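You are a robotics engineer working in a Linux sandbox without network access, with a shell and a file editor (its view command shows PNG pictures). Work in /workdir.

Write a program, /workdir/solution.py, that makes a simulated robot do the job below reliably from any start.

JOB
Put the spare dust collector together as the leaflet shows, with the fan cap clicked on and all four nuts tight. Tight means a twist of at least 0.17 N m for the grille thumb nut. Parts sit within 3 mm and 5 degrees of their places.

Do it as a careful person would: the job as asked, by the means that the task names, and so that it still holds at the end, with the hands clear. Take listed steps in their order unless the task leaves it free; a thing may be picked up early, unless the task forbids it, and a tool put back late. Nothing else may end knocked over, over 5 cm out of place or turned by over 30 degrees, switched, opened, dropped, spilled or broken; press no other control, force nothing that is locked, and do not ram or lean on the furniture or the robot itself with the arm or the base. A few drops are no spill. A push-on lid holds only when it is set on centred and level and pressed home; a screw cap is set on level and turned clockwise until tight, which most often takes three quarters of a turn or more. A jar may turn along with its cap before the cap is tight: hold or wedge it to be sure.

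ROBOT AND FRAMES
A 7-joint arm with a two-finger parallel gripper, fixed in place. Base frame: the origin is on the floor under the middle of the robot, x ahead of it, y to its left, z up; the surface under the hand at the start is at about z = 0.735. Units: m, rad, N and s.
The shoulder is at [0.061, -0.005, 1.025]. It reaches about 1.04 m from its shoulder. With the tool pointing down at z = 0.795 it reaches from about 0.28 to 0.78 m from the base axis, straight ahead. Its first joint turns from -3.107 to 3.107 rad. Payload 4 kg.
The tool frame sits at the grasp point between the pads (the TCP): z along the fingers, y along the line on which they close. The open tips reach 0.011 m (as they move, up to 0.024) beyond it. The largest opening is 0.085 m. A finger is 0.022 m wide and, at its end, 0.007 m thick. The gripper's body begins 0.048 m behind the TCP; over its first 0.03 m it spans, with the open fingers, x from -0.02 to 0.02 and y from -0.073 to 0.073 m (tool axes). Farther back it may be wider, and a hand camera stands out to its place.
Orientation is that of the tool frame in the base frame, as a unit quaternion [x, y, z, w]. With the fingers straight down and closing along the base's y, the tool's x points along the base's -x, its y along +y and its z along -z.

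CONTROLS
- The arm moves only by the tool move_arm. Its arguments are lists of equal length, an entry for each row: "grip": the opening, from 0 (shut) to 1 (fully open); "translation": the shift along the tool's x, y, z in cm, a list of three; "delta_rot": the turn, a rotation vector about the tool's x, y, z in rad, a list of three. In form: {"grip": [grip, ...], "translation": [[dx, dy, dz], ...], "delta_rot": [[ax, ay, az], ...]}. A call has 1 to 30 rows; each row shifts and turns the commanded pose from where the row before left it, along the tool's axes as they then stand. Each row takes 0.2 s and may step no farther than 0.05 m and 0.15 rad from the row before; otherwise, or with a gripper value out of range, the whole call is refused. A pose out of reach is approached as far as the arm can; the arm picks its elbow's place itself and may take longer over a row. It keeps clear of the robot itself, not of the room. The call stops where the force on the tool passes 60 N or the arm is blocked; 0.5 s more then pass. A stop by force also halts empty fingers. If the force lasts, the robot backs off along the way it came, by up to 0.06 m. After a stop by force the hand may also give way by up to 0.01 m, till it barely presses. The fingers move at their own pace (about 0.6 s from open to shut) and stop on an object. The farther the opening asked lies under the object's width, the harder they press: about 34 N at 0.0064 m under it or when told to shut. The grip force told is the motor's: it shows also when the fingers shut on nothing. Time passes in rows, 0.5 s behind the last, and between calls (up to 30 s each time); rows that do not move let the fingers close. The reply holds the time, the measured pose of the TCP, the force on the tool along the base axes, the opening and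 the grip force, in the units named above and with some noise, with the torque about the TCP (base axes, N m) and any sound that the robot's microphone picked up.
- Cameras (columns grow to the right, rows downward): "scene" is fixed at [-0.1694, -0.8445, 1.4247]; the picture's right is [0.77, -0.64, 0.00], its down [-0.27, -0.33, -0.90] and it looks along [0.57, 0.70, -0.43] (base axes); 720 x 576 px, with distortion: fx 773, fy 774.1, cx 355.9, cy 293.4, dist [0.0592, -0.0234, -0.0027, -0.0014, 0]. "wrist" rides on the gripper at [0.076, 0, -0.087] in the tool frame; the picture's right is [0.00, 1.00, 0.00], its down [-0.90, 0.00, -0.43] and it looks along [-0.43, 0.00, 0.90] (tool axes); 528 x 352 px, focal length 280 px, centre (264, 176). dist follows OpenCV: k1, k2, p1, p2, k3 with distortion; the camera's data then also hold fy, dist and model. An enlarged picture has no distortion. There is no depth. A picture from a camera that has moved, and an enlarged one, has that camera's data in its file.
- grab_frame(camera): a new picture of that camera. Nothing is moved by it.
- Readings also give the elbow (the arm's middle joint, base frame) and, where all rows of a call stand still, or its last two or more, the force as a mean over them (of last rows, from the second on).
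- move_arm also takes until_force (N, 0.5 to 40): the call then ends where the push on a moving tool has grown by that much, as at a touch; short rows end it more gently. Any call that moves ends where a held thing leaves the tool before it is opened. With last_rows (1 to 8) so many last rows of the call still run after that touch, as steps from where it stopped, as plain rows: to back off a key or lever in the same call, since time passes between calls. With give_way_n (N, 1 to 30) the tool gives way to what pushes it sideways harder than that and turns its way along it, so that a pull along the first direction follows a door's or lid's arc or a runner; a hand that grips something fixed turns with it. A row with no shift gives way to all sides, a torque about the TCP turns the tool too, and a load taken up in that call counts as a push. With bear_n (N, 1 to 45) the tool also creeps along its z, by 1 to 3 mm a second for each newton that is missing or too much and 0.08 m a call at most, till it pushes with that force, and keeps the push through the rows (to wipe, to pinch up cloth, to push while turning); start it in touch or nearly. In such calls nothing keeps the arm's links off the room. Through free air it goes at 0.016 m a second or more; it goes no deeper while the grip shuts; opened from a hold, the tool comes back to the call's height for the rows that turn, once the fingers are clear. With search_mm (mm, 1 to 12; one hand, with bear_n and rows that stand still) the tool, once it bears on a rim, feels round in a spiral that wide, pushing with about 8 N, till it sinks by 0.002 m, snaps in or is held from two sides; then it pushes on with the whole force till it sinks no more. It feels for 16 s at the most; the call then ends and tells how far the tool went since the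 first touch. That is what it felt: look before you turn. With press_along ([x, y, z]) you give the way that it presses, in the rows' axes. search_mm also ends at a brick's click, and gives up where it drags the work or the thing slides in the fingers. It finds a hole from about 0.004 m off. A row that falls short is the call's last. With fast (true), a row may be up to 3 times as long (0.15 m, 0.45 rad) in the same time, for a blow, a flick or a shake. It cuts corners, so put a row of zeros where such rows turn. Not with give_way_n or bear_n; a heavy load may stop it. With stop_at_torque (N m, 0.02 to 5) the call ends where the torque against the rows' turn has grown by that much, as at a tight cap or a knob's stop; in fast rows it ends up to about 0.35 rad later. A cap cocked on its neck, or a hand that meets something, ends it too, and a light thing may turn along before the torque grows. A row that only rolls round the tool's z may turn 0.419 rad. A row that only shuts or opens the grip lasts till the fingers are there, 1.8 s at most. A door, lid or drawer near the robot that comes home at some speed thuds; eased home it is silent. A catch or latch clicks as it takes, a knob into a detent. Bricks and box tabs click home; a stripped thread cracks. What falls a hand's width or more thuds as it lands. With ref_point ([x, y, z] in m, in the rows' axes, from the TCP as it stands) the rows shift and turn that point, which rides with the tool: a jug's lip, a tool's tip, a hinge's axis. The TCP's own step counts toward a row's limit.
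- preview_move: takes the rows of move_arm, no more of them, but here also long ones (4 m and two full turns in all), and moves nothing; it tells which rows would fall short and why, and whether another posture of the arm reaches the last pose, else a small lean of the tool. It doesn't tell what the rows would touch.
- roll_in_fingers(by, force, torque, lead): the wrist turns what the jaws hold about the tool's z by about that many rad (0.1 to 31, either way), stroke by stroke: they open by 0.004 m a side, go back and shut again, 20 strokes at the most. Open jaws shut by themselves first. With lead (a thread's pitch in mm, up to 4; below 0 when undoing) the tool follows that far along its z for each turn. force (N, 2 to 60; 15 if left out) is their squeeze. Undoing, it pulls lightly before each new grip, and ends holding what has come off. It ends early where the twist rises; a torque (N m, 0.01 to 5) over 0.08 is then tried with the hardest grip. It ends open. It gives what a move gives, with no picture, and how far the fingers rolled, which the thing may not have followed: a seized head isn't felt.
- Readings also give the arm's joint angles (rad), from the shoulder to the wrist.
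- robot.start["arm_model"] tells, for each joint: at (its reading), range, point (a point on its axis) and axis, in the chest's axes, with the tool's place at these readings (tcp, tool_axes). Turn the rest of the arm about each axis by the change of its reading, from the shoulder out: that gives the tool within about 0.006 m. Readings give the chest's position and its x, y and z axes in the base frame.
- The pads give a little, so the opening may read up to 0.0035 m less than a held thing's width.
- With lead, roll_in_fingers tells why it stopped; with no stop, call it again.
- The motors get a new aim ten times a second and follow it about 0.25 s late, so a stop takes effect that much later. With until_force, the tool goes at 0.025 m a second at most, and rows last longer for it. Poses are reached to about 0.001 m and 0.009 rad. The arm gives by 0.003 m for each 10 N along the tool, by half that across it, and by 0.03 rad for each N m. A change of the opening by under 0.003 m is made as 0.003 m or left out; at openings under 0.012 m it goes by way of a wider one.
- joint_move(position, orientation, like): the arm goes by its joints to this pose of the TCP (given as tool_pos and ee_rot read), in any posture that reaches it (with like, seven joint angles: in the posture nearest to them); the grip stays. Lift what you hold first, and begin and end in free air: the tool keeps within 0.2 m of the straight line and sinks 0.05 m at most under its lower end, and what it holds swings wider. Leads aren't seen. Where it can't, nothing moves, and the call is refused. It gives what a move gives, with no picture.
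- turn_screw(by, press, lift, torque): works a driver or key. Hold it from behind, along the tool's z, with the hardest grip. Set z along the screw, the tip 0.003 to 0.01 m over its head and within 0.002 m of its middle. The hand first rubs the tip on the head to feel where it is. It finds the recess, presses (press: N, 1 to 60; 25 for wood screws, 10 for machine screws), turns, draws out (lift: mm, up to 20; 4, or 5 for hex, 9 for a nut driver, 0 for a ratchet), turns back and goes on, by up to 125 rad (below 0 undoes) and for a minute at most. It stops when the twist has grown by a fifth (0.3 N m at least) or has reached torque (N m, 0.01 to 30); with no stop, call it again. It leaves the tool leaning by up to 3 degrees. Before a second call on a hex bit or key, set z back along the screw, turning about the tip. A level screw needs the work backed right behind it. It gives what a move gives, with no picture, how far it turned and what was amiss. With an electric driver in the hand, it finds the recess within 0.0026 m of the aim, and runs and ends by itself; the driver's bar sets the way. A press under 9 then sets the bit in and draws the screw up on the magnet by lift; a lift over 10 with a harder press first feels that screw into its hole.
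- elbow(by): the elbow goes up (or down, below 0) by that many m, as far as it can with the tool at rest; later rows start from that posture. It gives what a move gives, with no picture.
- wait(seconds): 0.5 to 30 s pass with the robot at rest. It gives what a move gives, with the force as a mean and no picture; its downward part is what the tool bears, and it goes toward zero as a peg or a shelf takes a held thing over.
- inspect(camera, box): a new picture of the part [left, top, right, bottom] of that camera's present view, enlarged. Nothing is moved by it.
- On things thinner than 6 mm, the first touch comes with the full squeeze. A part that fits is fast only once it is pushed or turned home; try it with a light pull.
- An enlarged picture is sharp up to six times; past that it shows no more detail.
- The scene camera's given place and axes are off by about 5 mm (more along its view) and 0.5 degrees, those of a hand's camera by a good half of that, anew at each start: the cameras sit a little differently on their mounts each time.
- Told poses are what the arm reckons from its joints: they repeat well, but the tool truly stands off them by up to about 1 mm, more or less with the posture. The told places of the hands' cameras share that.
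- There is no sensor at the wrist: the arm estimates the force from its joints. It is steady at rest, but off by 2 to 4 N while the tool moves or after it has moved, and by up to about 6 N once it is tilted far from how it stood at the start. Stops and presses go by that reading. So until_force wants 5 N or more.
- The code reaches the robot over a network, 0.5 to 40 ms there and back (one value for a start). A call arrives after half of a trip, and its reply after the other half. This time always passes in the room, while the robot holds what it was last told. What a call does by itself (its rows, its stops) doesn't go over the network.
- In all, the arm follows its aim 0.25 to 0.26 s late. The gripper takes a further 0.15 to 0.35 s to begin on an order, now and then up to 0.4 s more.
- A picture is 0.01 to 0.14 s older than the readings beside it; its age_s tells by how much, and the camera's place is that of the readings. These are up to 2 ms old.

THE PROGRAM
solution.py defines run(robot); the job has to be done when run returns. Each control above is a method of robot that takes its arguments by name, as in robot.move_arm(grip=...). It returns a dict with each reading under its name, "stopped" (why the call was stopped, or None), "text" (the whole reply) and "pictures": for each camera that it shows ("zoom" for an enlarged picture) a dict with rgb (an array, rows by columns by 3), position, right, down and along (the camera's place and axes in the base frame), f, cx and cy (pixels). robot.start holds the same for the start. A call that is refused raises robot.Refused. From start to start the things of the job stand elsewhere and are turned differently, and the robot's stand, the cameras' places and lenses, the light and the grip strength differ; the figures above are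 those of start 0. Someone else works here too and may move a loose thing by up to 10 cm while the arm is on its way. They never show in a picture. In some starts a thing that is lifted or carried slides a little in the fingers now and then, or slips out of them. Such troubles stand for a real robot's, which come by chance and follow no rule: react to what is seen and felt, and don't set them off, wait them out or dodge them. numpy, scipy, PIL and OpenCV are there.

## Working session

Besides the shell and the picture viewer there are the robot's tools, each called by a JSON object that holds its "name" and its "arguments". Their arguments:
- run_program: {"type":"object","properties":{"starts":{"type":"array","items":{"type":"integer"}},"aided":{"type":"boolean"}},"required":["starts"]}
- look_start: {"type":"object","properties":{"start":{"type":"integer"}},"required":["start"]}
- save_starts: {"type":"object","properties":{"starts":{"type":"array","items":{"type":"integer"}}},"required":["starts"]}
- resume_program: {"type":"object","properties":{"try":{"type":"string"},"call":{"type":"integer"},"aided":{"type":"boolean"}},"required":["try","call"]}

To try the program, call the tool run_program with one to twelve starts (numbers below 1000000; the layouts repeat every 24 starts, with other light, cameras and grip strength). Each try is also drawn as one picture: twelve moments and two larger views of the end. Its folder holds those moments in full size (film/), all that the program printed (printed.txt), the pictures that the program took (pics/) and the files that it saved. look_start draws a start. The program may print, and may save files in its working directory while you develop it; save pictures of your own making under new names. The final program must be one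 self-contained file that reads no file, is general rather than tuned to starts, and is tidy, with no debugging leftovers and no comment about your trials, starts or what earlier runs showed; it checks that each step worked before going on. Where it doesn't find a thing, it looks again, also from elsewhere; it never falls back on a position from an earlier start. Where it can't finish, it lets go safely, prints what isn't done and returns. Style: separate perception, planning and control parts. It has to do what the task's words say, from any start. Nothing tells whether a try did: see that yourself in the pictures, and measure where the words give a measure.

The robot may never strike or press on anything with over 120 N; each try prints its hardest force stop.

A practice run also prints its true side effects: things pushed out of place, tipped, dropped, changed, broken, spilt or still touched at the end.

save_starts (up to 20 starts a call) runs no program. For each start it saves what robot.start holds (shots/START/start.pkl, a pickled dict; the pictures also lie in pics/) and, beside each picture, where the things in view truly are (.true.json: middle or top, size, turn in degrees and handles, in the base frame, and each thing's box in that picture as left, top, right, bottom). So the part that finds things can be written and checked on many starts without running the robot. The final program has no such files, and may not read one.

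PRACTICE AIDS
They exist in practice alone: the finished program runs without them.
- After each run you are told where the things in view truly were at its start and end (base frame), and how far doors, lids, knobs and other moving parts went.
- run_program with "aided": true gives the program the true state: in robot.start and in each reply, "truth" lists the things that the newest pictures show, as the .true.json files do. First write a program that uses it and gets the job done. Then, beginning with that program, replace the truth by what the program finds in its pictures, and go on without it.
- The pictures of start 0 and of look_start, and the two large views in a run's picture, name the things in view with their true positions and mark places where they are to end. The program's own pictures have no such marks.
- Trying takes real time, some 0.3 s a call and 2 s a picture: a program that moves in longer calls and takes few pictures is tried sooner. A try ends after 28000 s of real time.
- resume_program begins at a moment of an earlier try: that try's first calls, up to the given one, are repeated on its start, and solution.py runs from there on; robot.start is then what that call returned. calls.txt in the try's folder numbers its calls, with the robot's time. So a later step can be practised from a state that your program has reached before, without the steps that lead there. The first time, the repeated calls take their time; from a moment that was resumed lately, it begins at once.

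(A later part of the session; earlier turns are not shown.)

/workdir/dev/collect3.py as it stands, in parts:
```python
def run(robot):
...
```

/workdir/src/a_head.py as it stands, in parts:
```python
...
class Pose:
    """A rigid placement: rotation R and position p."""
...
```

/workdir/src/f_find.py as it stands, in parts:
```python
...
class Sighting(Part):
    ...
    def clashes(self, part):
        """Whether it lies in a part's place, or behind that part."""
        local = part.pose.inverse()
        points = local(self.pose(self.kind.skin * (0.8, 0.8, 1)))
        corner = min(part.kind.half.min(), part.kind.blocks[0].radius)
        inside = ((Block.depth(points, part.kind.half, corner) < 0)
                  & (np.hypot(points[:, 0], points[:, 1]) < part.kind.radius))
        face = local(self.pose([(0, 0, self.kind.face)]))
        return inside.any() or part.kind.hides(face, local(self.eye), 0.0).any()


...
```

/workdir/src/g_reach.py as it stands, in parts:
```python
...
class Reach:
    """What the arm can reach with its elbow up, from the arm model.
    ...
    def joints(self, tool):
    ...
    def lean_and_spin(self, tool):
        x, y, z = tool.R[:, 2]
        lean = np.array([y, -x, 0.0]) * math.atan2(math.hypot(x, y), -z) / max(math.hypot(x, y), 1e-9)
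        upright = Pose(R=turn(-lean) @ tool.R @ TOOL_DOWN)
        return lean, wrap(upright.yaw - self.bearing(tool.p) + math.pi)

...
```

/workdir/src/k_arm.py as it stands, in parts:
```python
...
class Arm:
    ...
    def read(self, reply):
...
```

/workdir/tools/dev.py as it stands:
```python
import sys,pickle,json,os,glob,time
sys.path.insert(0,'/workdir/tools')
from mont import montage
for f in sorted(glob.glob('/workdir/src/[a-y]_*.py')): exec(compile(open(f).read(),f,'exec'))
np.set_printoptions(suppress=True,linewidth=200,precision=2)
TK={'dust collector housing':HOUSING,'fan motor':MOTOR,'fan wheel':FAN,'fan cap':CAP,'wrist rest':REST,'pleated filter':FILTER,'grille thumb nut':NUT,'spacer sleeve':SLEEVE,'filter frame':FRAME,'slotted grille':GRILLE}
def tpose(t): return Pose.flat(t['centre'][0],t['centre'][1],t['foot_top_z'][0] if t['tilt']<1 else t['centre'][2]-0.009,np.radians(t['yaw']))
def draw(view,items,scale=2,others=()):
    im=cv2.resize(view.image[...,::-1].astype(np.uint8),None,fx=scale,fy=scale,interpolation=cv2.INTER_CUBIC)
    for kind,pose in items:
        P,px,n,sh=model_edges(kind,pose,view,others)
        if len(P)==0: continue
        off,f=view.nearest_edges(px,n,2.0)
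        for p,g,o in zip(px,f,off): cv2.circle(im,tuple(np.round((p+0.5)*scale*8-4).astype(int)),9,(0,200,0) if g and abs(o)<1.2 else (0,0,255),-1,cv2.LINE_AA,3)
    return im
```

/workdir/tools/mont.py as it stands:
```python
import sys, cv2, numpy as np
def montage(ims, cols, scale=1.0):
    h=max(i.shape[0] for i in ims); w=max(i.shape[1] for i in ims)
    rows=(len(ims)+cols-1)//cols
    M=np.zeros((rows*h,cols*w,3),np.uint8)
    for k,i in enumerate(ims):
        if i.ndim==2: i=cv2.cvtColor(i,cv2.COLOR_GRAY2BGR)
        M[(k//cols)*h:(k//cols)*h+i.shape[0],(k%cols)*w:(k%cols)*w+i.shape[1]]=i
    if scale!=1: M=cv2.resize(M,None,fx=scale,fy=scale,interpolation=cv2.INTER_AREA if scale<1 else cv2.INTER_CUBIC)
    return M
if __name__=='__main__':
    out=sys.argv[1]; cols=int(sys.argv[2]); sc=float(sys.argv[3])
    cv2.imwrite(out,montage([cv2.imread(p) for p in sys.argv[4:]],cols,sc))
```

{"name": "run_program", "arguments": {"starts": [4,9,18,20,8,12,13,16], "aided": true}}

```text
start 4: the program crashed; ended at 75 s after 49 calls; force stops 0; side effects: none; picture: runs/017_start4/film.png
truly, at the start (base frame, m): dust collector housing middle [0.645, 0.245, 0.784], turned -16.0 degrees; fan motor middle [0.57, 0.499, 0.76], turned -43.0 degrees; fan wheel middle [0.679, 0.479, 0.748], turned -90.0 degrees; spacer sleeve middle [0.678, 0.077, 0.764], turned -42.0 degrees; spacer sleeve middle [0.59, -0.065, 0.764], turned -171.0 degrees; spacer sleeve middle [0.777, 0.141, 0.76], turned 46.0 degrees; spacer sleeve middle [0.584, -0.121, 0.764], turned 3.0 degrees; filter frame middle [0.58, 0.628, 0.75], turned -178.0 degrees; pleated filter middle [0.414, 0.58, 0.743], turned 162.0 degrees; pleated filter middle [0.564, -0.198, 0.747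], turned 113.0 degrees; slotted grille middle [0.782, -0.172, 0.754], turned -120.0 degrees; wrist rest middle [0.763, 0.482, 0.751], turned -90.0 degrees; fan cap middle [0.4, 0.429, 0.74], turned -90.0 degrees; grille thumb nut middle [0.577, 0.078, 0.746], turned 171.0 degrees; grille thumb nut middle [0.667, -0.01, 0.746], turned 120.0 degrees; grille thumb nut middle [0.405, -0.139, 0.742], turned -92.0 degrees
truly, at the end (base frame, m): dust collector housing middle [0.645, 0.245, 0.784], turned -16.0 degrees; fan motor middle [0.57, 0.499, 0.76], turned -43.0 degrees; fan wheel middle [0.679, 0.479, 0.748], turned -90.0 degrees; spacer sleeve middle [0.678, 0.077, 0.764], turned -42.0 degrees; spacer sleeve middle [0.59, -0.065, 0.764], turned -171.0 degrees; spacer sleeve middle [0.777, 0.141, 0.76], turned 46.0 degrees; spacer sleeve middle [0.584, -0.121, 0.764], turned 3.0 degrees; filter frame middle [0.58, 0.628, 0.75], turned -178.0 degrees; pleated filter middle [0.414, 0.58, 0.743], turned 162.0 degrees; pleated filter middle [0.564, -0.198, 0.747], turned 113.0 degrees; slotted grille middle [0.782, -0.172, 0.754], turned -120.0 degrees; wrist rest middle [0.763, 0.482, 0.751], turned -90.0 degrees; fan cap middle [0.4, 0.429, 0.74], turned -90.0 degrees; grille thumb nut middle [0.577, 0.078, 0.746], turned 171.0 degrees; grille thumb nut middle [0.667, -0.01, 0.746], turned 120.0 degrees; grille thumb nut middle [0.405, -0.139, 0.742], turned -92.0 degrees
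Traceback (most recent call last):
  File "solution.py", line 1590, in run
    ok=obs.survey(KINDS); say('survey',ok)
  File "solution.py", line 1369, in survey
    if self.search(kinds, points, distance, (spin, -spin), thorough=near is None):
       ~~~~~~~~~~~^^^^^^^^^^^^^^^^^^^^^^^^^^^^^^^^^^^^^^^^^^^^^^^^^^^^^^^^^^^^^^^
  File "solution.py", line 1360, in search
    self.scene.parts += self.scene.pick_out(seen)
                        ~~~~~~~~~~~~~~~~~~~^^^^^^
  File "solution.py", line 979, in pick_out
    and not any(one.clashes(part) for part in self.parts + chosen)):
            ~~~^^^^^^^^^^^^^^^^^^^^^^^^^^^^^^^^^^^^^^^^^^^^^^^^^^^
  File "solution.py", line 979, in <genexpr>
    and not any(one.clashes(part) for part in self.parts + chosen)):
                ~~~~~~~~~~~^^^^^^
  File "solution.py", line 767, in clashes
    inside = ((Block.depth(points, part.kind.half, corner) < 0)
               ~~~~~~~~~~~^^^^^^^^^^^^^^^^^^^^^^^^^^^^^^^^
  File "solution.py", line 213, in depth
    q = np.abs(points) - (half - radius)
        ~~~~~~~~~~~~~~~^~~~~~~~~~~~~~~~~
ValueError: operands could not be broadcast together with shapes (2044,3) (2,)

start 9: the program crashed; ended at 85 s after 49 calls; force stops 0; side effects: none; picture: runs/017_start9/film.png
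truly, at the start (base frame, m): dust collector housing middle [0.711, 0.004, 0.784], turned 139.0 degrees; fan motor middle [0.6, 0.208, 0.76], turned -90.0 degrees; fan wheel middle [0.729, 0.229, 0.747], turned -90.0 degrees; spacer sleeve middle [0.681, -0.185, 0.764], turned -142.0 degrees; spacer sleeve middle [0.733, -0.277, 0.764], turned 173.0 degrees; spacer sleeve middle [0.81, -0.177, 0.764], turned 176.0 degrees; spacer sleeve middle [0.651, -0.25, 0.764], turned -115.0 degrees; filter frame middle [0.726, 0.393, 0.75], turned 72.0 degrees; pleated filter middle [0.448, 0.227, 0.743], turned -172.0 degrees; pleated filter middle [0.603, -0.415, 0.747], turned 0.0 degrees; slotted grille middle [0.791, -0.435, 0.756], turned -47.0 degrees; wrist rest middle [0.813, 0.232, 0.751], turned -90.0 degrees; fan cap middle [0.577, 0.398, 0.744], turned -97.0 degrees; grille thumb nut middle [0.642, -0.31, 0.746], turned -144.0 degrees; grille thumb nut middle [0.689, -0.28, 0.746], turned 161.0 degrees; grille thumb nut middle [0.617, -0.172, 0.746], turned -110.0 degrees
truly, at the end (base frame, m): dust collector housing middle [0.711, 0.004, 0.784], turned 139.0 degrees; fan motor middle [0.6, 0.208, 0.76], turned -90.0 degrees; fan wheel middle [0.729, 0.229, 0.747], turned -90.0 degrees; spacer sleeve middle [0.681, -0.185, 0.764], turned -142.0 degrees; spacer sleeve middle [0.733, -0.277, 0.764], turned 173.0 degrees; spacer sleeve middle [0.81, -0.177, 0.764], turned 176.0 degrees; spacer sleeve middle [0.651, -0.25, 0.764], turned -115.0 degrees; filter frame middle [0.726, 0.393, 0.75], turned 72.0 degrees; pleated filter middle [0.448, 0.227, 0.743], turned -172.0 degrees; pleated filter middle [0.603, -0.415, 0.747], turned 0.0 degrees; slotted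 grille middle [0.791, -0.435, 0.756], turned -47.0 degrees; wrist rest middle [0.813, 0.232, 0.751], turned -90.0 degrees; fan cap middle [0.577, 0.398, 0.744], turned -97.0 degrees; grille thumb nut middle [0.642, -0.31, 0.746], turned -144.0 degrees; grille thumb nut middle [0.689, -0.28, 0.746], turned 161.0 degrees; grille thumb nut middle [0.617, -0.172, 0.746], turned -110.0 degrees
Traceback (most recent call last):
  File "solution.py", line 1590, in run
    ok=obs.survey(KINDS); say('survey',ok)
  File "solution.py", line 1369, in survey
    if self.search(kinds, points, distance, (spin, -spin), thorough=near is None):
       ~~~~~~~~~~~^^^^^^^^^^^^^^^^^^^^^^^^^^^^^^^^^^^^^^^^^^^^^^^^^^^^^^^^^^^^^^^
  File "solution.py", line 1360, in search
    self.scene.parts += self.scene.pick_out(seen)
                        ~~~~~~~~~~~~~~~~~~~^^^^^^
  File "solution.py", line 979, in pick_out
    and not any(one.clashes(part) for part in self.parts + chosen)):
            ~~~^^^^^^^^^^^^^^^^^^^^^^^^^^^^^^^^^^^^^^^^^^^^^^^^^^^
  File "solution.py", line 979, in <genexpr>
    and not any(one.clashes(part) for part in self.parts + chosen)):
                ~~~~~~~~~~~^^^^^^
  File "solution.py", line 767, in clashes
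    inside = ((Block.depth(points, part.kind.half, corner) < 0)
               ~~~~~~~~~~~^^^^^^^^^^^^^^^^^^^^^^^^^^^^^^^^
  File "solution.py", line 213, in depth
    q = np.abs(points) - (half - radius)
        ~~~~~~~~~~~~~~~^~~~~~~~~~~~~~~~~
ValueError: operands could not be broadcast together with shapes (2044,3) (2,)

start 18: the program crashed; ended at 72 s after 41 calls; force stops 0; side effects: none; picture: runs/017_start18/film.png
truly, at the start (base frame, m): dust collector housing middle [0.709, 0.129, 0.784], turned 164.0 degrees; fan motor middle [0.562, 0.399, 0.76], turned 112.0 degrees; fan wheel middle [0.682, 0.373, 0.748], turned 104.0 degrees; spacer sleeve middle [0.705, -0.02, 0.764], turned -174.0 degrees; spacer sleeve middle [0.673, -0.258, 0.764], turned 68.0 degrees; spacer sleeve middle [0.806, -0.024, 0.764], turned -142.0 degrees; spacer sleeve middle [0.577, 0.015, 0.76], turned -177.0 degrees; filter frame middle [0.716, 0.535, 0.75], turned -86.0 degrees; pleated filter middle [0.575, 0.528, 0.747], turned 4.0 degrees; pleated filter middle [0.591, -0.226, 0.747], turned 154.0 degrees; slotted grille middle [0.788, -0.219, 0.756], turned 87.0 degrees; wrist rest middle [0.795, 0.374, 0.751], turned -86.0 degrees; fan cap middle [0.598, 0.449, 0.744], turned 97.0 degrees; grille thumb nut middle [0.643, -0.048, 0.746], turned -90.0 degrees; grille thumb nut middle [0.643, -0.106, 0.746], turned -90.0 degrees; grille thumb nut middle [0.57, -0.035, 0.746], turned -144.0 degrees
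truly, at the end (base frame, m): dust collector housing middle [0.709, 0.129, 0.784], turned 164.0 degrees; fan motor middle [0.562, 0.399, 0.76], turned 112.0 degrees; fan wheel middle [0.682, 0.373, 0.748], turned 104.0 degrees; spacer sleeve middle [0.705, -0.02, 0.764], turned -174.0 degrees; spacer sleeve middle [0.673, -0.258, 0.764], turned 68.0 degrees; spacer sleeve middle [0.806, -0.024, 0.764], turned -142.0 degrees; spacer sleeve middle [0.577, 0.015, 0.76], turned -177.0 degrees; filter frame middle [0.716, 0.535, 0.75], turned -86.0 degrees; pleated filter middle [0.575, 0.528, 0.747], turned 4.0 degrees; pleated filter middle [0.591, -0.226, 0.747], turned 154.0 degrees; slotted grille middle [0.788, -0.219, 0.756], turned 87.0 degrees; wrist rest middle [0.795, 0.374, 0.751], turned -86.0 degrees; fan cap middle [0.598, 0.449, 0.744], turned 97.0 degrees; grille thumb nut middle [0.643, -0.048, 0.746], turned -90.0 degrees; grille thumb nut middle [0.643, -0.106, 0.746], turned -90.0 degrees; grille thumb nut middle [0.57, -0.035, 0.746], turned -144.0 degrees
Traceback (most recent call last):
  File "solution.py", line 1590, in run
    ok=obs.survey(KINDS); say('survey',ok)
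  File "solution.py", line 1369, in survey
    if self.search(kinds, points, distance, (spin, -spin), thorough=near is None):
       ~~~~~~~~~~~^^^^^^^^^^^^^^^^^^^^^^^^^^^^^^^^^^^^^^^^^^^^^^^^^^^^^^^^^^^^^^^
  File "solution.py", line 1360, in search
    self.scene.parts += self.scene.pick_out(seen)
                        ~~~~~~~~~~~~~~~~~~~^^^^^^
  File "solution.py", line 979, in pick_out
    and not any(one.clashes(part) for part in self.parts + chosen)):
            ~~~^^^^^^^^^^^^^^^^^^^^^^^^^^^^^^^^^^^^^^^^^^^^^^^^^^^
  File "solution.py", line 979, in <genexpr>
    and not any(one.clashes(part) for part in self.parts + chosen)):
                ~~~~~~~~~~~^^^^^^
  File "solution.py", line 767, in clashes
    inside = ((Block.depth(points, part.kind.half, corner) < 0)
               ~~~~~~~~~~~^^^^^^^^^^^^^^^^^^^^^^^^^^^^^^^^
  File "solution.py", line 213, in depth
    q = np.abs(points) - (half - radius)
        ~~~~~~~~~~~~~~~^~~~~~~~~~~~~~~~~
ValueError: operands could not be broadcast together with shapes (2044,3) (2,)

start 20: the program crashed; ended at 171 s after 103 calls; force stops 0; side effects: none; picture: runs/017_start20/film.png
truly, at the start (base frame, m): dust collector housing middle [0.621, 0.351, 0.784], turned -153.0 degrees; fan motor middle [0.542, 0.535, 0.76], turned -85.0 degrees; fan wheel middle [0.649, 0.581, 0.747], turned -49.0 degrees; spacer sleeve middle [0.766, 0.164, 0.764], turned -79.0 degrees; spacer sleeve middle [0.636, 0.129, 0.764], turned -1.0 degrees; spacer sleeve middle [0.671, 0.18, 0.764], turned -165.0 degrees; spacer sleeve middle [0.721, 0.061, 0.764], turned -41.0 degrees; filter frame middle [0.695, 0.748, 0.75], turned -90.0 degrees; pleated filter middle [0.425, 0.563, 0.743], turned 178.0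 degrees; pleated filter middle [0.543, -0.085, 0.747], turned -162.0 degrees; slotted grille middle [0.741, -0.078, 0.756], turned 160.0 degrees; wrist rest middle [0.763, 0.582, 0.751], turned -90.0 degrees; fan cap middle [0.342, 0.531, 0.74], turned -94.0 degrees; grille thumb nut middle [0.605, 0.008, 0.746], turned -62.0 degrees; grille thumb nut middle [0.774, 0.118, 0.746], turned -80.0 degrees; grille thumb nut middle [0.537, 0.152, 0.746], turned -90.0 degrees
truly, at the end (base frame, m): dust collector housing middle [0.621, 0.351, 0.784], turned -153.0 degrees; fan motor middle [0.542, 0.535, 0.76], turned -85.0 degrees; fan wheel middle [0.649, 0.581, 0.747], turned -49.0 degrees; spacer sleeve middle [0.766, 0.164, 0.764], turned -79.0 degrees; spacer sleeve middle [0.636, 0.129, 0.764], turned -1.0 degrees; spacer sleeve middle [0.671, 0.18, 0.764], turned -165.0 degrees; spacer sleeve middle [0.721, 0.061, 0.764], turned -41.0 degrees; filter frame middle [0.695, 0.748, 0.75], turned -90.0 degrees; pleated filter middle [0.425, 0.563, 0.743], turned 178.0 degrees; pleated filter middle [0.543, -0.085, 0.747], turned -162.0 degrees; slotted grille middle [0.741, -0.078, 0.756], turned 160.0 degrees; wrist rest middle [0.763, 0.582, 0.751], turned -90.0 degrees; fan cap middle [0.342, 0.531, 0.74], turned -94.0 degrees; grille thumb nut middle [0.605, 0.008, 0.746], turned -62.0 degrees; grille thumb nut middle [0.774, 0.118, 0.746], turned -80.0 degrees; grille thumb nut middle [0.537, 0.152, 0.746], turned -90.0 degrees
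Traceback (most recent call last):
  File "solution.py", line 1586, in run
    ok=obs.survey([HOUSING],reach.point(0.1,0.58,TABLE)); H=scene.parts[0]; H.fitted=True; say('housing',ok,fmt(H.pose),H.merit)
                                                            ~~~~~~~~~~~^^^
IndexError: list index out of range

start 8: the program crashed; ended at 69 s after 41 calls; force stops 0; side effects: none; picture: runs/017_start8/film.png
truly, at the start (base frame, m): dust collector housing middle [0.55, -0.068, 0.784], turned 13.0 degrees; fan motor middle [0.518, 0.155, 0.76], turned 1.0 degrees; fan wheel middle [0.679, 0.179, 0.747], turned -90.0 degrees; spacer sleeve middle [0.785, -0.058, 0.76], turned -118.0 degrees; spacer sleeve middle [0.769, -0.325, 0.764], turned 155.0 degrees; spacer sleeve middle [0.729, -0.123, 0.76], turned -168.0 degrees; spacer sleeve middle [0.67, -0.334, 0.764], turned -1.0 degrees; filter frame middle [0.695, 0.348, 0.75], turned -90.0 degrees; pleated filter middle [0.561, 0.264, 0.747], turned -166.0 degrees; pleated filter middle [0.548, -0.487, 0.747], turned 67.0 degrees; slotted grille middle [0.765, -0.479, 0.756], turned 95.0 degrees; wrist rest middle [0.763, 0.182, 0.751], turned -90.0 degrees; fan cap middle [0.407, 0.151, 0.74], turned 24.0 degrees; grille thumb nut middle [0.593, -0.248, 0.746], turned -90.0 degrees; grille thumb nut middle [0.631, -0.306, 0.746], turned 24.0 degrees; grille thumb nut middle [0.547, -0.381, 0.746], turned -100.0 degrees
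truly, at the end (base frame, m): dust collector housing middle [0.55, -0.068, 0.784], turned 13.0 degrees; fan motor middle [0.518, 0.155, 0.76], turned 1.0 degrees; spacer sleeve middle [0.769, -0.325, 0.764], turned 155.0 degrees; spacer sleeve middle [0.729, -0.123, 0.76], turned -168.0 degrees; spacer sleeve middle [0.67, -0.334, 0.764], turned -1.0 degrees; pleated filter middle [0.561, 0.264, 0.747], turned -166.0 degrees; pleated filter middle [0.548, -0.487, 0.747], turned 67.0 degrees; slotted grille middle [0.765, -0.479, 0.756], turned 95.0 degrees; fan cap middle [0.407, 0.151, 0.74], turned 24.0 degrees; grille thumb nut middle [0.593, -0.248, 0.746], turned -90.0 degrees; grille thumb nut middle [0.631, -0.306, 0.746], turned 24.0 degrees; grille thumb nut middle [0.547, -0.381, 0.746], turned -100.0 degrees; grille thumb nut middle [0.376, -0.431, 0.742], turned 3.0 degrees
Traceback (most recent call last):
  File "solution.py", line 1590, in run
    ok=obs.survey(KINDS); say('survey',ok)
  File "solution.py", line 1369, in survey
    if self.search(kinds, points, distance, (spin, -spin), thorough=near is None):
       ~~~~~~~~~~~^^^^^^^^^^^^^^^^^^^^^^^^^^^^^^^^^^^^^^^^^^^^^^^^^^^^^^^^^^^^^^^
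  File "solution.py", line 1360, in search
    self.scene.parts += self.scene.pick_out(seen)
                        ~~~~~~~~~~~~~~~~~~~^^^^^^
  File "solution.py", line 979, in pick_out
    and not any(one.clashes(part) for part in self.parts + chosen)):
            ~~~^^^^^^^^^^^^^^^^^^^^^^^^^^^^^^^^^^^^^^^^^^^^^^^^^^^
  File "solution.py", line 979, in <genexpr>
    and not any(one.clashes(part) for part in self.parts + chosen)):
                ~~~~~~~~~~~^^^^^^
  File "solution.py", line 767, in clashes
    inside = ((Block.depth(points, part.kind.half, corner) < 0)
               ~~~~~~~~~~~^^^^^^^^^^^^^^^^^^^^^^^^^^^^^^^^
  File "solution.py", line 213, in depth
    q = np.abs(points) - (half - radius)
        ~~~~~~~~~~~~~~~^~~~~~~~~~~~~~~~~
ValueError: operands could not be broadcast together with shapes (2044,3) (2,)

start 12: the program crashed; ended at 68 s after 41 calls; force stops 0; side effects: none; picture: runs/017_start12/film.png
truly, at the start (base frame, m): dust collector housing middle [0.62, 0.219, 0.784], turned 20.0 degrees; fan motor middle [0.382, 0.565, 0.757], turned 15.0 degrees; fan wheel middle [0.634, 0.426, 0.747], turned 83.0 degrees; spacer sleeve middle [0.778, 0.065, 0.76], turned 123.0 degrees; spacer sleeve middle [0.586, 0.012, 0.764], turned -60.0 degrees; spacer sleeve middle [0.756, 0.141, 0.76], turned 33.0 degrees; spacer sleeve middle [0.757, -0.059, 0.764], turned -139.0 degrees; filter frame middle [0.695, 0.598, 0.75], turned -90.0 degrees; pleated filter middle [0.567, 0.644, 0.747], turned 9.0 degrees; pleated filter middle [0.551, -0.25, 0.747], turned -11.0 degrees; slotted grille middle [0.781, -0.228, 0.754], turned 67.0 degrees; wrist rest middle [0.763, 0.432, 0.751], turned -90.0 degrees; fan cap middle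 [0.362, 0.366, 0.74], turned -163.0 degrees; grille thumb nut middle [0.534, 0.062, 0.742], turned 94.0 degrees; grille thumb nut middle [0.578, -0.037, 0.746], turned -155.0 degrees; grille thumb nut middle [0.416, -0.201, 0.742], turned 123.0 degrees
truly, at the end (base frame, m): dust collector housing middle [0.62, 0.219, 0.784], turned 20.0 degrees; fan motor middle [0.382, 0.565, 0.757], turned 15.0 degrees; fan wheel middle [0.634, 0.426, 0.747], turned 83.0 degrees; spacer sleeve middle [0.778, 0.065, 0.76], turned 123.0 degrees; spacer sleeve middle [0.586, 0.012, 0.764], turned -60.0 degrees; spacer sleeve middle [0.756, 0.141, 0.76], turned 33.0 degrees; spacer sleeve middle [0.757, -0.059, 0.764], turned -139.0 degrees; filter frame middle [0.695, 0.598, 0.75], turned -90.0 degrees; pleated filter middle [0.567, 0.644, 0.747], turned 9.0 degrees; pleated filter middle [0.551, -0.25, 0.747], turned -11.0 degrees; slotted grille middle [0.781, -0.228, 0.754], turned 67.0 degrees; wrist rest middle [0.763, 0.432, 0.751], turned -90.0 degrees; fan cap middle [0.362, 0.366, 0.74], turned -163.0 degrees; grille thumb nut middle [0.534, 0.062, 0.742], turned 94.0 degrees; grille thumb nut middle [0.578, -0.037, 0.746], turned -155.0 degrees; grille thumb nut middle [0.416, -0.201, 0.742], turned 123.0 degrees
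Traceback (most recent call last):
  File "solution.py", line 1590, in run
    ok=obs.survey(KINDS); say('survey',ok)
  File "solution.py", line 1369, in survey
    if self.search(kinds, points, distance, (spin, -spin), thorough=near is None):
       ~~~~~~~~~~~^^^^^^^^^^^^^^^^^^^^^^^^^^^^^^^^^^^^^^^^^^^^^^^^^^^^^^^^^^^^^^^
  File "solution.py", line 1360, in search
    self.scene.parts += self.scene.pick_out(seen)
                        ~~~~~~~~~~~~~~~~~~~^^^^^^
  File "solution.py", line 979, in pick_out
    and not any(one.clashes(part) for part in self.parts + chosen)):
            ~~~^^^^^^^^^^^^^^^^^^^^^^^^^^^^^^^^^^^^^^^^^^^^^^^^^^^
  File "solution.py", line 979, in <genexpr>
    and not any(one.clashes(part) for part in self.parts + chosen)):
                ~~~~~~~~~~~^^^^^^
  File "solution.py", line 767, in clashes
    inside = ((Block.depth(points, part.kind.half, corner) < 0)
               ~~~~~~~~~~~^^^^^^^^^^^^^^^^^^^^^^^^^^^^^^^^
  File "solution.py", line 213, in depth
    q = np.abs(points) - (half - radius)
        ~~~~~~~~~~~~~~~^~~~~~~~~~~~~~~~~
ValueError: operands could not be broadcast together with shapes (2044,3) (2,)

start 13: the program crashed; ended at 64 s after 40 calls; force stops 0; side effects: none; picture: runs/017_start13/film.png
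truly, at the start (base frame, m): dust collector housing middle [0.647, 0.129, 0.784], turned -1.0 degrees; fan motor middle [0.55, 0.358, 0.76], turned -90.0 degrees; fan wheel middle [0.679, 0.379, 0.747], turned -90.0 degrees; spacer sleeve middle [0.638, -0.028, 0.764], turned 68.0 degrees; spacer sleeve middle [0.633, -0.09, 0.764], turned -180.0 degrees; spacer sleeve middle [0.705, 0.251, 0.76], turned -25.0 degrees; spacer sleeve middle [0.628, -0.128, 0.764], turned -68.0 degrees; filter frame middle [0.695, 0.548, 0.75], turned -90.0 degrees; pleated filter middle [0.553, 0.55, 0.747], turned 0.0 degrees; pleated filter middle [0.567, -0.232, 0.747], turned -17.0 degrees; slotted grille middle [0.695, -0.248, 0.756], turned -90.0 degrees; wrist rest middle [0.763, 0.382, 0.751], turned -90.0 degrees; fan cap middle [0.445, 0.521, 0.74], turned -169.0 degrees; grille thumb nut middle [0.589, 0.011, 0.742], turned 12.0 degrees; grille thumb nut middle [0.676, -0.138, 0.746], turned -38.0 degrees; grille thumb nut middle [0.426, -0.025, 0.742], turned -128.0 degrees
truly, at the end (base frame, m): dust collector housing middle [0.647, 0.129, 0.784], turned -1.0 degrees; fan motor middle [0.55, 0.358, 0.76], turned -90.0 degrees; fan wheel middle [0.679, 0.379, 0.747], turned -90.0 degrees; spacer sleeve middle [0.638, -0.028, 0.764], turned 68.0 degrees; spacer sleeve middle [0.633, -0.09, 0.764], turned -180.0 degrees; spacer sleeve middle [0.705, 0.251, 0.76], turned -25.0 degrees; spacer sleeve middle [0.628, -0.128, 0.764], turned -68.0 degrees; filter frame middle [0.695, 0.548, 0.75], turned -90.0 degrees; pleated filter middle [0.553, 0.55, 0.747], turned 0.0 degrees; pleated filter middle [0.567, -0.232, 0.747], turned -17.0 degrees; slotted grille middle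 [0.695, -0.248, 0.756], turned -90.0 degrees; wrist rest middle [0.763, 0.382, 0.751], turned -90.0 degrees; fan cap middle [0.445, 0.521, 0.74], turned -169.0 degrees; grille thumb nut middle [0.589, 0.011, 0.742], turned 12.0 degrees; grille thumb nut middle [0.676, -0.138, 0.746], turned -38.0 degrees; grille thumb nut middle [0.426, -0.025, 0.742], turned -128.0 degrees
Traceback (most recent call last):
  File "solution.py", line 1590, in run
    ok=obs.survey(KINDS); say('survey',ok)
  File "solution.py", line 1369, in survey
    if self.search(kinds, points, distance, (spin, -spin), thorough=near is None):
       ~~~~~~~~~~~^^^^^^^^^^^^^^^^^^^^^^^^^^^^^^^^^^^^^^^^^^^^^^^^^^^^^^^^^^^^^^^
  File "solution.py", line 1360, in search
    self.scene.parts += self.scene.pick_out(seen)
                        ~~~~~~~~~~~~~~~~~~~^^^^^^
  File "solution.py", line 979, in pick_out
    and not any(one.clashes(part) for part in self.parts + chosen)):
            ~~~^^^^^^^^^^^^^^^^^^^^^^^^^^^^^^^^^^^^^^^^^^^^^^^^^^^
  File "solution.py", line 979, in <genexpr>
    and not any(one.clashes(part) for part in self.parts + chosen)):
                ~~~~~~~~~~~^^^^^^
  File "solution.py", line 767, in clashes
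    inside = ((Block.depth(points, part.kind.half, corner) < 0)
               ~~~~~~~~~~~^^^^^^^^^^^^^^^^^^^^^^^^^^^^^^^^
  File "solution.py", line 213, in depth
    q = np.abs(points) - (half - radius)
        ~~~~~~~~~~~~~~~^~~~~~~~~~~~~~~~~
ValueError: operands could not be broadcast together with shapes (2044,3) (2,)

start 16: the program crashed; ended at 74 s after 48 calls; force stops 0; side effects: none; picture: runs/017_start16/film.png
truly, at the start (base frame, m): dust collector housing middle [0.551, 0.261, 0.784], turned -38.0 degrees; fan motor middle [0.361, 0.442, 0.757], turned 112.0 degrees; fan wheel middle [0.679, 0.479, 0.747], turned -90.0 degrees; spacer sleeve middle [0.749, 0.219, 0.76], turned 6.0 degrees; spacer sleeve middle [0.586, 0.055, 0.764], turned -13.0 degrees; spacer sleeve middle [0.663, 0.036, 0.764], turned 39.0 degrees; spacer sleeve middle [0.691, -0.024, 0.764], turned -12.0 degrees; filter frame middle [0.626, 0.636, 0.75], turned 0.0 degrees; pleated filter middle [0.354, 0.604, 0.743], turned -155.0 degrees; pleated filter middle [0.542, -0.103, 0.747], turned 1.0 degrees; slotted grille middle [0.695, -0.148, 0.756], turned -90.0 degrees; wrist rest middle [0.763, 0.482, 0.751], turned -90.0 degrees; fan cap middle [0.509, 0.438, 0.744], turned 100.0 degrees; grille thumb nut middle [0.764, 0.008, 0.746], turned 20.0 degrees; grille thumb nut middle [0.587, 0.01, 0.746], turned 61.0 degrees; grille thumb nut middle [0.46, 0.073, 0.742], turned -24.0 degrees
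truly, at the end (base frame, m): dust collector housing middle [0.551, 0.261, 0.784], turned -38.0 degrees; fan motor middle [0.361, 0.442, 0.757], turned 112.0 degrees; fan wheel middle [0.679, 0.479, 0.747], turned -90.0 degrees; spacer sleeve middle [0.749, 0.219, 0.76], turned 6.0 degrees; spacer sleeve middle [0.586, 0.055, 0.764], turned -13.0 degrees; spacer sleeve middle [0.663, 0.036, 0.764], turned 39.0 degrees; spacer sleeve middle [0.691, -0.024, 0.764], turned -12.0 degrees; filter frame middle [0.626, 0.636, 0.75], turned 0.0 degrees; pleated filter middle [0.354, 0.604, 0.743], turned -155.0 degrees; pleated filter middle [0.542, -0.103, 0.747], turned 1.0 degrees; slotted grille middle [0.695, -0.148, 0.756], turned -90.0 degrees; wrist rest middle [0.763, 0.482, 0.751], turned -90.0 degrees; fan cap middle [0.509, 0.438, 0.744], turned 100.0 degrees; grille thumb nut middle [0.764, 0.008, 0.746], turned 20.0 degrees; grille thumb nut middle [0.587, 0.01, 0.746], turned 61.0 degrees; grille thumb nut middle [0.46, 0.073, 0.742], turned -24.0 degrees
Traceback (most recent call last):
  File "solution.py", line 1590, in run
    ok=obs.survey(KINDS); say('survey',ok)
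  File "solution.py", line 1369, in survey
    if self.search(kinds, points, distance, (spin, -spin), thorough=near is None):
       ~~~~~~~~~~~^^^^^^^^^^^^^^^^^^^^^^^^^^^^^^^^^^^^^^^^^^^^^^^^^^^^^^^^^^^^^^^
  File "solution.py", line 1360, in search
    self.scene.parts += self.scene.pick_out(seen)
                        ~~~~~~~~~~~~~~~~~~~^^^^^^
  File "solution.py", line 979, in pick_out
    and not any(one.clashes(part) for part in self.parts + chosen)):
            ~~~^^^^^^^^^^^^^^^^^^^^^^^^^^^^^^^^^^^^^^^^^^^^^^^^^^^
  File "solution.py", line 979, in <genexpr>
    and not any(one.clashes(part) for part in self.parts + chosen)):
                ~~~~~~~~~~~^^^^^^
  File "solution.py", line 767, in clashes
    inside = ((Block.depth(points, part.kind.half, corner) < 0)
               ~~~~~~~~~~~^^^^^^^^^^^^^^^^^^^^^^^^^^^^^^^^
  File "solution.py", line 213, in depth
    q = np.abs(points) - (half - radius)
        ~~~~~~~~~~~~~~~^~~~~~~~~~~~~~~~~
ValueError: operands could not be broadcast together with shapes (2044,3) (2,)
```

```bash
cd /workdir
sed -i 's/points = local(self.pose(self.kind.skin \* (0.8, 0.8, 1)))/points = local(self.pose(self.kind.skin * (0.8, 0.8, 1)))[:, :2]/' src/f_find.py
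for s in 4 9 18 20 8 12 13 16; do echo "== $s"; grep -v match runs/017_start$s/log.txt | cut -c1-200; grep match runs/017_start$s/log.txt | awk '{printf "%s ", $10}'; echo; done; ls runs/017_start20/pics | head -5;  ls runs/017_start20 | head -8
```

```text
== 4
#11 t16 r18 housing True [643.1 242.5 1.6 y73.6 t0.3] 1.1334528910164263
#11 t16 r18 stand None
#19 t29 r33 housing [645.5 245.0 -0.1 y-16.5 t0.1] mount [ 2.06 -1.53  1.33]
#19 t29 r33 SURVEY
1.00 1.00 1.00 1.00 
== 9
#3 t8 r8 housing True [712.4 1.8 -2.9 y48.5 t0.3] 1.1228390101955505
#3 t8 r8 stand None
#19 t36 r39 housing [711.5 4.6 0.1 y138.5 t0.1] mount [ 0.07 -0.89 -3.05]
#19 t36 r39 SURVEY
1.00 1.00 1.00 1.00 1.00 1.00 1.00 1.00 
== 18
#3 t8 r10 housing True [710.2 126.1 0.2 y73.2 t0.6] 1.1306571948922783
#3 t8 r10 stand None
#11 t22 r24 housing [708.8 128.6 -0.1 y163.3 t0.1] mount [ 1.26 -0.62  0.55]
#11 t22 r24 SURVEY
1.00 1.00 1.00 1.00 
== 20
#1 t2 r2    TEXT out of reach, approached as far as the arm can: row 7 (row 7: joint 6, 7 at its end (1 is at the shoulder); short by 0.008 m and 0.07 rad) F [-1.  -2.3 -0.6] w 85.3
#5 t4 r6    TEXT out of reach, approached as far as the arm can: row 4 (row 4: joint 6, 7 at its end (1 is at the shoulder); short by 0.037 m and 0.07 rad) F [-0.4 -1.7 -0.6] w 85.3
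#7 t6 r8    TEXT out of reach, approached as far as the arm can: row 2 (row 2: joint 6, 7 at its end (1 is at the shoulder); short by 0.024 m and 0.035 rad) F [-1.2 -2.4 -0.6] w 85.3
#13 t12 r16    TEXT out of reach, approached as far as the arm can: row 5 (row 5: joint 6, 7 at its end (1 is at the shoulder); short by 0.029 m and 0.052 rad) F [ 0.2 -2.3 -0.9] w 85.3
#17 t19 r23    TEXT out of reach, approached as far as the arm can: row 15 (row 15: joint 6, 7 at its end (1 is at the shoulder); short by 0.006 m and 0.017 rad) F [-1.6 -2.9 -0.1] w 85.3
#19 t22 r26    TEXT out of reach, approached as far as the arm can: row 11 (row 11: the arm would meet the robot's body; short by 0.004 m and 0.0 rad) F [ 0.9 -2.4 -0.4] w 85.3
#21 t25 r29    TEXT out of reach, approached as far as the arm can: row 13 (row 13: joint 6, 7 at its end (1 is at the shoulder); short by 0.013 m and 0.017 rad) F [ 0.1 -1.6 -0.6] w 85.3
#23 t29 r33    TEXT out of reach, approached as far as the arm can: row 14 (row 14: the arm would meet the robot's body; short by 0.038 m and 0.052 rad) F [-1.6 -1.5 -0.4] w 85.3
#25 t33 r36    TEXT out of reach, approached as far as the arm can: row 16 (row 16: joint 6, 7 at its end (1 is at the shoulder); short by 0.03 m and 0.052 rad) F [-0.4 -1.2 -1.5] w 85.3
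#29 t38 r45    TEXT out of reach, approached as far as the arm can: row 13 (row 13: the arm would meet the robot's body; short by 0.033 m and 0.052 rad) F [-0.7 -1.4 -0.4] w 85.3
#31 t42 r49    TEXT out of reach, approached as far as the arm can: row 14 (row 14: joint 6, 7 at its end (1 is at the shoulder); short by 0.027 m and 0.035 rad) F [-1.8 -1.8  1.4] w 85.3
#32 t43 r50    TEXT out of reach, approached as far as the arm can: row 1 (row 1: joint 6, 7 at its end (1 is at the shoulder); short by 0.03 m and 0.052 rad) F [-1.5 -3.2  0.6] w 85.3
#34 t44 r51    TEXT out of reach, approached as far as the arm can: row 1 (row 1: joint 6, 7 at its end (1 is at the shoulder); short by 0.023 m and 0.07 rad) F [-0.6 -1.7  0.7] w 85.3
#40 t48 r57    TEXT out of reach, approached as far as the arm can: row 2 (row 2: joint 6, 7 at its end (1 is at the shoulder); short by 0.035 m and 0.035 rad) F [-0.5 -1.2  0. ] w 85.3
#44 t54 r65    TEXT out of reach, approached as far as the arm can: row 8 (row 8: joint 4, 6, 7 at its end (1 is at the shoulder); short by 0.009 m and 0.017 rad) F [-1.7 -2.7  0.6] w 85.3
#46 t56 r68    TEXT out of reach, approached as far as the arm can: row 5 (row 5: joint 6, 7 at its end (1 is at the shoulder); short by 0.034 m and 0.017 rad) F [-0.8 -3.3  0.4] w 85.3
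#54 t68 r81    TEXT out of reach, approached as far as the arm can: row 11 (row 11: joint 6, 7 at its end (1 is at the shoulder); short by 0.012 m and 0.017 rad) F [-1.6 -2.4 -0.9] w 85.3
#56 t70 r84    TEXT out of reach, approached as far as the arm can: row 5 (row 5: the arm would meet the robot's body; short by 0.018 m and 0.0 rad) F [-0.5 -2.4 -0.1] w 85.3
#58 t74 r88    TEXT out of reach, approached as far as the arm can: row 13 (row 13: joint 6 at its end (1 is at the shoulder); short by 0.015 m and 0.017 rad) F [-1.2 -1.7  1.2] w 85.3
#62 t80 r99    TEXT out of reach, approached as far as the arm can: row 9 (row 9: joint 6, 7 at its end (1 is at the shoulder); short by 0.025 m and 0.035 rad) F [-0.6 -2.9  0.3] w 85.3
#64 t85 r103    TEXT out of reach, approached as far as the arm can: row 18 (row 18: the arm would meet the robot's body; short by 0.02 m and 0.035 rad) F [-0.5 -3.3 -0.4] w 85.3
#66 t88 r107    TEXT out of reach, approached as far as the arm can: row 6 (row 6: joint 6, 7 at its end (1 is at the shoulder); short by 0.005 m and 0.0 rad) F [-0.7 -2.8  0.5] w 85.3
#68 t94 r113    TEXT out of reach, approached as far as the arm can: row 23 (row 23: joint 4 at its end (1 is at the shoulder); short by 0.014 m and 0.017 rad) F [ 0.6 -2.3 -0.4] w 85.3
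#70 t101 r119    TEXT out of reach, approached as far as the arm can: row 17 (row 17: the arm would meet the robot's body; short by 0.008 m and 0.017 rad) F [ 0.3 -2.  -1.3] w 85.3
#72 t102 r121    TEXT out of reach, approached as far as the arm can: row 1 (row 1: the arm would meet the robot's body; short by 0.038 m and 0.07 rad) F [ 0.3 -1.9 -1.3] w 85.3
#74 t107 r126    TEXT out of reach, approached as far as the arm can: row 16 (row 16: the arm is stretched; short by 0.01 m and 0.017 rad) F [ 0.6 -1.2  0. ] w 85.3
#76 t111 r130    TEXT out of reach, approached as far as the arm can: row 5 (row 5: joint 4, 6 at its end (1 is at the shoulder); short by 0.013 m and 0.017 rad) F [-0.5 -2.  -0.7] w 85.3
#80 t120 r139    TEXT out of reach, approached as far as the arm can: row 19 (row 19: joint 4 at its end (1 is at the shoulder); short by 0.02 m and 0.017 rad) F [-0.3 -0.8 -1.8] w 85.3
#82 t125 r143    TEXT out of reach, approached as far as the arm can: row 1 (row 1: joint 3, 4 at its end (1 is at the shoulder); short by 0.013 m and 0.017 rad) F [-1.2 -0.8 -1.2] w 85.3
#84 t126 r145    TEXT out of reach, approached as far as the arm can: row 1 (row 1: joint 3, 4 at its end (1 is at the shoulder); short by 0.034 m and 0.035 rad) F [-1.4 -0.5 -1.4] w 85.3
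#86 t134 r151    TEXT out of reach, approached as far as the arm can: row 28 (row 28: joint 4 at its end (1 is at the shoulder); short by 0.022 m and 0.035 rad) F [ 0.3  0.  -1.2] w 85.3
#87 t135 r153    TEXT out of reach, approached as far as the arm can: row 1 (row 1: joint 4 at its end (1 is at the shoulder); short by 0.032 m and 0.052 rad) F [ 0.  -0.6 -1.4] w 85.3
#97 t159 r175    TEXT out of reach, approached as far as the arm can: row 12 (row 12: joint 4 at its end (1 is at the shoulder); short by 0.011 m and 0.017 rad) F [-0.1  0.3 -2.5] w 85.3
#102 t171 r185    TEXT out of reach, approached as far as the arm can: row 2 (row 2: joint 1 at its end (1 is at the shoulder); short by 0.013 m and 0.017 rad) F [-1.3 -1.2 -2. ] w 85.3

== 8
#3 t8 r7 housing True [549.1 -65.1 0.4 y12.6 t0.6] 0.9831399455150842
#3 t8 r7 stand None
#11 t22 r22 housing [549.1 -67.5 -0.2 y12.7 t0.1] mount [0.94 0.85 1.04]
#11 t22 r22 SURVEY
1.00 1.00 1.00 0.99 
== 12
#5 t9 r10 housing True [620.6 219.1 1.2 y19.5 t0.4] 0.9588048390133685
#5 t9 r10 stand None
#11 t20 r23 housing [619.8 218.1 -0.0 y19.7 t0.1] mount [0.54 2.14 2.26]
#11 t20 r23 SURVEY
1.00 1.00 1.00 
== 13
#2 t4 r4 housing True [648.5 128.2 -4.9 y89.0 t0.3] 1.1033317698454543
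#2 t4 r4 stand None
#10 t19 r20 housing [646.5 128.0 -0.3 y-1.0 t0.0] mount [-1.46  0.9  -4.67]
#10 t19 r20 SURVEY
0.99 1.00 1.00 1.00 
== 16
#10 t12 r14 housing True [548.7 261.6 1.1 y52.2 t0.3] 1.2377162629757785
#10 t12 r14 stand None
#18 t26 r29 housing [550.4 261.2 -0.2 y-37.7 t0.1] mount [-0.18  0.25  1.57]
#18 t26 r29 SURVEY
1.00 1.00 1.00 0.99 
000_scene.json
000_scene.png
000_wrist.json
000_wrist.png
002_zoom.json
calls.txt
film
film.png
log.txt
pics
printed.txt
solution.py
v002.pkl
```

```bash
cd /workdir && python3 - <<'EOF'
exec(open('/workdir/tools/dev.py').read())
for s in range(24):
    st=pickle.load(open(f'/workdir/shots/{s}/start.pkl','rb')); reach=Reach(st)
    P=Pose(st['tool_pos'],Rotation.from_quat(st['ee_rot']).as_matrix())
    print(s,np.array(st['joint angles']),reach.joints(P),'spin %.2f'%reach.lean_and_spin(P)[1])
print(st['arm_model']['range'])
EOF
head -c 1500 runs/017_start20/calls.txt
```

```text
0 [ 0.2   0.33 -0.49  1.41  0.15  1.44  2.45] [ 0.55  0.29  0.    1.43 -0.    1.42  2.6 ] spin 2.59
1 [-0.14  0.52 -0.77  1.19  0.36  1.56  2.58] [ 0.28  0.42  0.    1.21 -0.    1.51  2.86] spin 2.86
2 [0.84 0.25 0.   1.45 0.   1.45 2.3 ] [ 0.85  0.25  0.    1.44 -0.    1.45  2.3 ] spin 2.30
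3 [-0.51  0.43 -1.12  1.57  0.39  1.39  2.5 ] [ 0.25  0.23  0.    1.59 -0.    1.32  2.89] spin 2.89
4 [ 0.22  0.48  0.7   1.37 -0.31  1.4  -2.67] [-0.2   0.44  0.    1.35 -0.    1.35 -2.94] spin -2.94
5 [ 0.3   0.47 -0.4   1.2   0.18  1.51  2.47] [ 0.54  0.44  0.    1.21 -0.    1.49  2.6 ] spin 2.60
6 [-0.01  0.3  -0.62  1.56  0.18  1.34  2.5 ] [ 0.46  0.24  0.    1.58 -0.    1.32  2.68] spin 2.68
7 [ 0.47  0.36 -0.27  1.62  0.1   1.18  2.37] [ 0.67  0.34  0.    1.62 -0.    1.18  2.47] spin 2.47
8 [-0.9   0.38  0.02  1.45 -0.01  1.32 -2.22] [-0.91  0.38  0.    1.45 -0.    1.32 -2.23] spin -2.23
9 [-0.67  0.27  0.12  1.57 -0.04  1.31 -2.34] [-0.77  0.27  0.    1.57 -0.    1.31 -2.38] spin -2.38
10 [ 0.85  0.29  0.01  1.62 -0.    1.23  2.29] [0.85 0.29 0.   1.62 0.   1.23 2.29] spin 2.29
11 [ 0.29  0.48 -0.42  1.26  0.19  1.45  2.44] [ 0.55  0.44  0.    1.27 -0.    1.43  2.59] spin 2.59
12 [ 0.31  0.47  0.78  1.44 -0.33  1.36 -2.67] [-0.17  0.41  0.    1.42 -0.    1.31 -2.97] spin -2.97
13 [ 0.68  0.3  -0.1   1.65  0.03  1.19  2.35] [ 0.76  0.3   0.    1.66 -0.    1.19  2.38] spin 2.38
14 [ 0.24  0.5  -0.45  1.35  0.22  1.34  2.44] [0.52 0.46 0.   1.36 0.   1.32 2.62] spin 2.62
15 [-0.56  0.63 -1.18  1.43  0.58  1.46  2.54] [ 0.09  0.38  0.    1.45 -0.    1.31  3.04] spin 3.04
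16 [ 0.64  0.45 -0.07  1.23  0.03  1.46  2.43] [ 0.69  0.45  0.    1.23 -0.    1.46  2.45] spin 2.45
17 [-0.45  0.6  -0.93  1.36  0.48  1.4   2.68] [ 0.07  0.44  0.    1.39 -0.    1.31  3.07] spin 3.07
18 [ 0.25  0.26  0.65  1.63 -0.16  1.3  -2.72] [-0.24  0.24  0.    1.62 -0.    1.29 -2.9 ] spin -2.90
19 [-0.19  0.37 -0.85  1.46  0.28  1.43  2.48] [0.39 0.26 0.   1.48 0.   1.4  2.75] spin 2.75
20 [ 0.92  0.61  1.62  1.51 -0.61  1.65 -2.49] [0.01 0.24 0.   1.48 0.   1.42 3.13] spin 3.13
21 [ 2.28 -0.74  1.51  1.53  0.74  1.64  2.42] [0.01 0.27 0.   1.5  0.   1.36 3.13] spin 3.13
22 [-0.23  0.35 -0.76  1.65  0.25  1.24  2.56] [ 0.33  0.26  0.    1.67 -0.    1.21  2.81] spin 2.81
23 [-0.11  0.59 -0.73  1.4   0.39  1.3   2.5 ] [0.32 0.48 0.   1.42 0.   1.24 2.82] spin 2.82
[[-3.05433, 3.05433], [-2.19911, 2.19911], [-3.05433, 3.05433], [0.03491, 2.53073], [-3.05433, 3.05433], [-2.04204, 2.04204], [-3.05433, 3.05433]]
1 2.0 s move_arm
2 2.0 s inspect
3 3.1 s move_arm
4 3.1 s inspect
5 4.5 s move_arm
6 4.5 s inspect
7 5.7 s move_arm
8 5.7 s inspect
9 8.3 s move_arm
10 8.3 s inspect
11 10.5 s move_arm
12 10.5 s inspect
13 12.3 s move_arm
14 12.3 s inspect
15 15.4 s move_arm
16 15.5 s inspect
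17 19.1 s move_arm
18 19.1 s inspect
19 22.0 s move_arm
20 22.0 s inspect
21 25.2 s move_arm
22 25.2 s inspect
23 28.9 s move_arm
24 28.9 s inspect
25 32.8 s move_arm
26 32.8 s inspect
27 34.9 s move_arm
28 34.9 s inspect
29 38.4 s move_arm
30 38.4 s inspect
31 42.2 s move_arm
32 42.9 s move_arm
33 42.9 s inspect
34 43.8 s move_arm
35 43.8 s inspect
36 44.9 s move_arm
37 44.9 s inspect
38 46.5 s move_arm
39 46.5 s inspect
40 47.9 s move_arm
41 47.9 s inspect
42 50.2 s move_arm
43 50.2 s inspect
44 54.1 s move_arm
45 54.1 s inspect
46 56.5 s move_arm
47 56.5 s inspect
48 60.5 s move_arm
49 60.5 s inspect
50 62.0 s move_arm
51 62.0 s inspect
52 65.0 s move_arm
53 65.0 s inspect
54 68.1 s move_arm
55 68.1 s inspect
56 69.7 s move_arm
57 69.7 s inspect
58 74.3 s move_arm
59 74.3 s inspect
60 77.1 s move_arm
61 77.1 s inspect
62 80.5 s move_arm
63 80.5 s inspect
64 85.0 s move_arm
65 85.0 s inspect
66 88.0 s move_arm
67 88.0 s inspect
68 94.0 s move_arm
69 94.0 s inspect
70 100.8 s move_arm
71 100.8 s inspect
72 101.8 s move_arm
73 101.8 s inspect
74 107.0 s move_arm
75 107.0 s inspect
76 111.0 s move_arm
77 111.0 s inspect
78 115.1 s move_arm
79 115.1 s inspect
80 119.9 s move_arm
81 119.9 s inspect
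82 124.6
```

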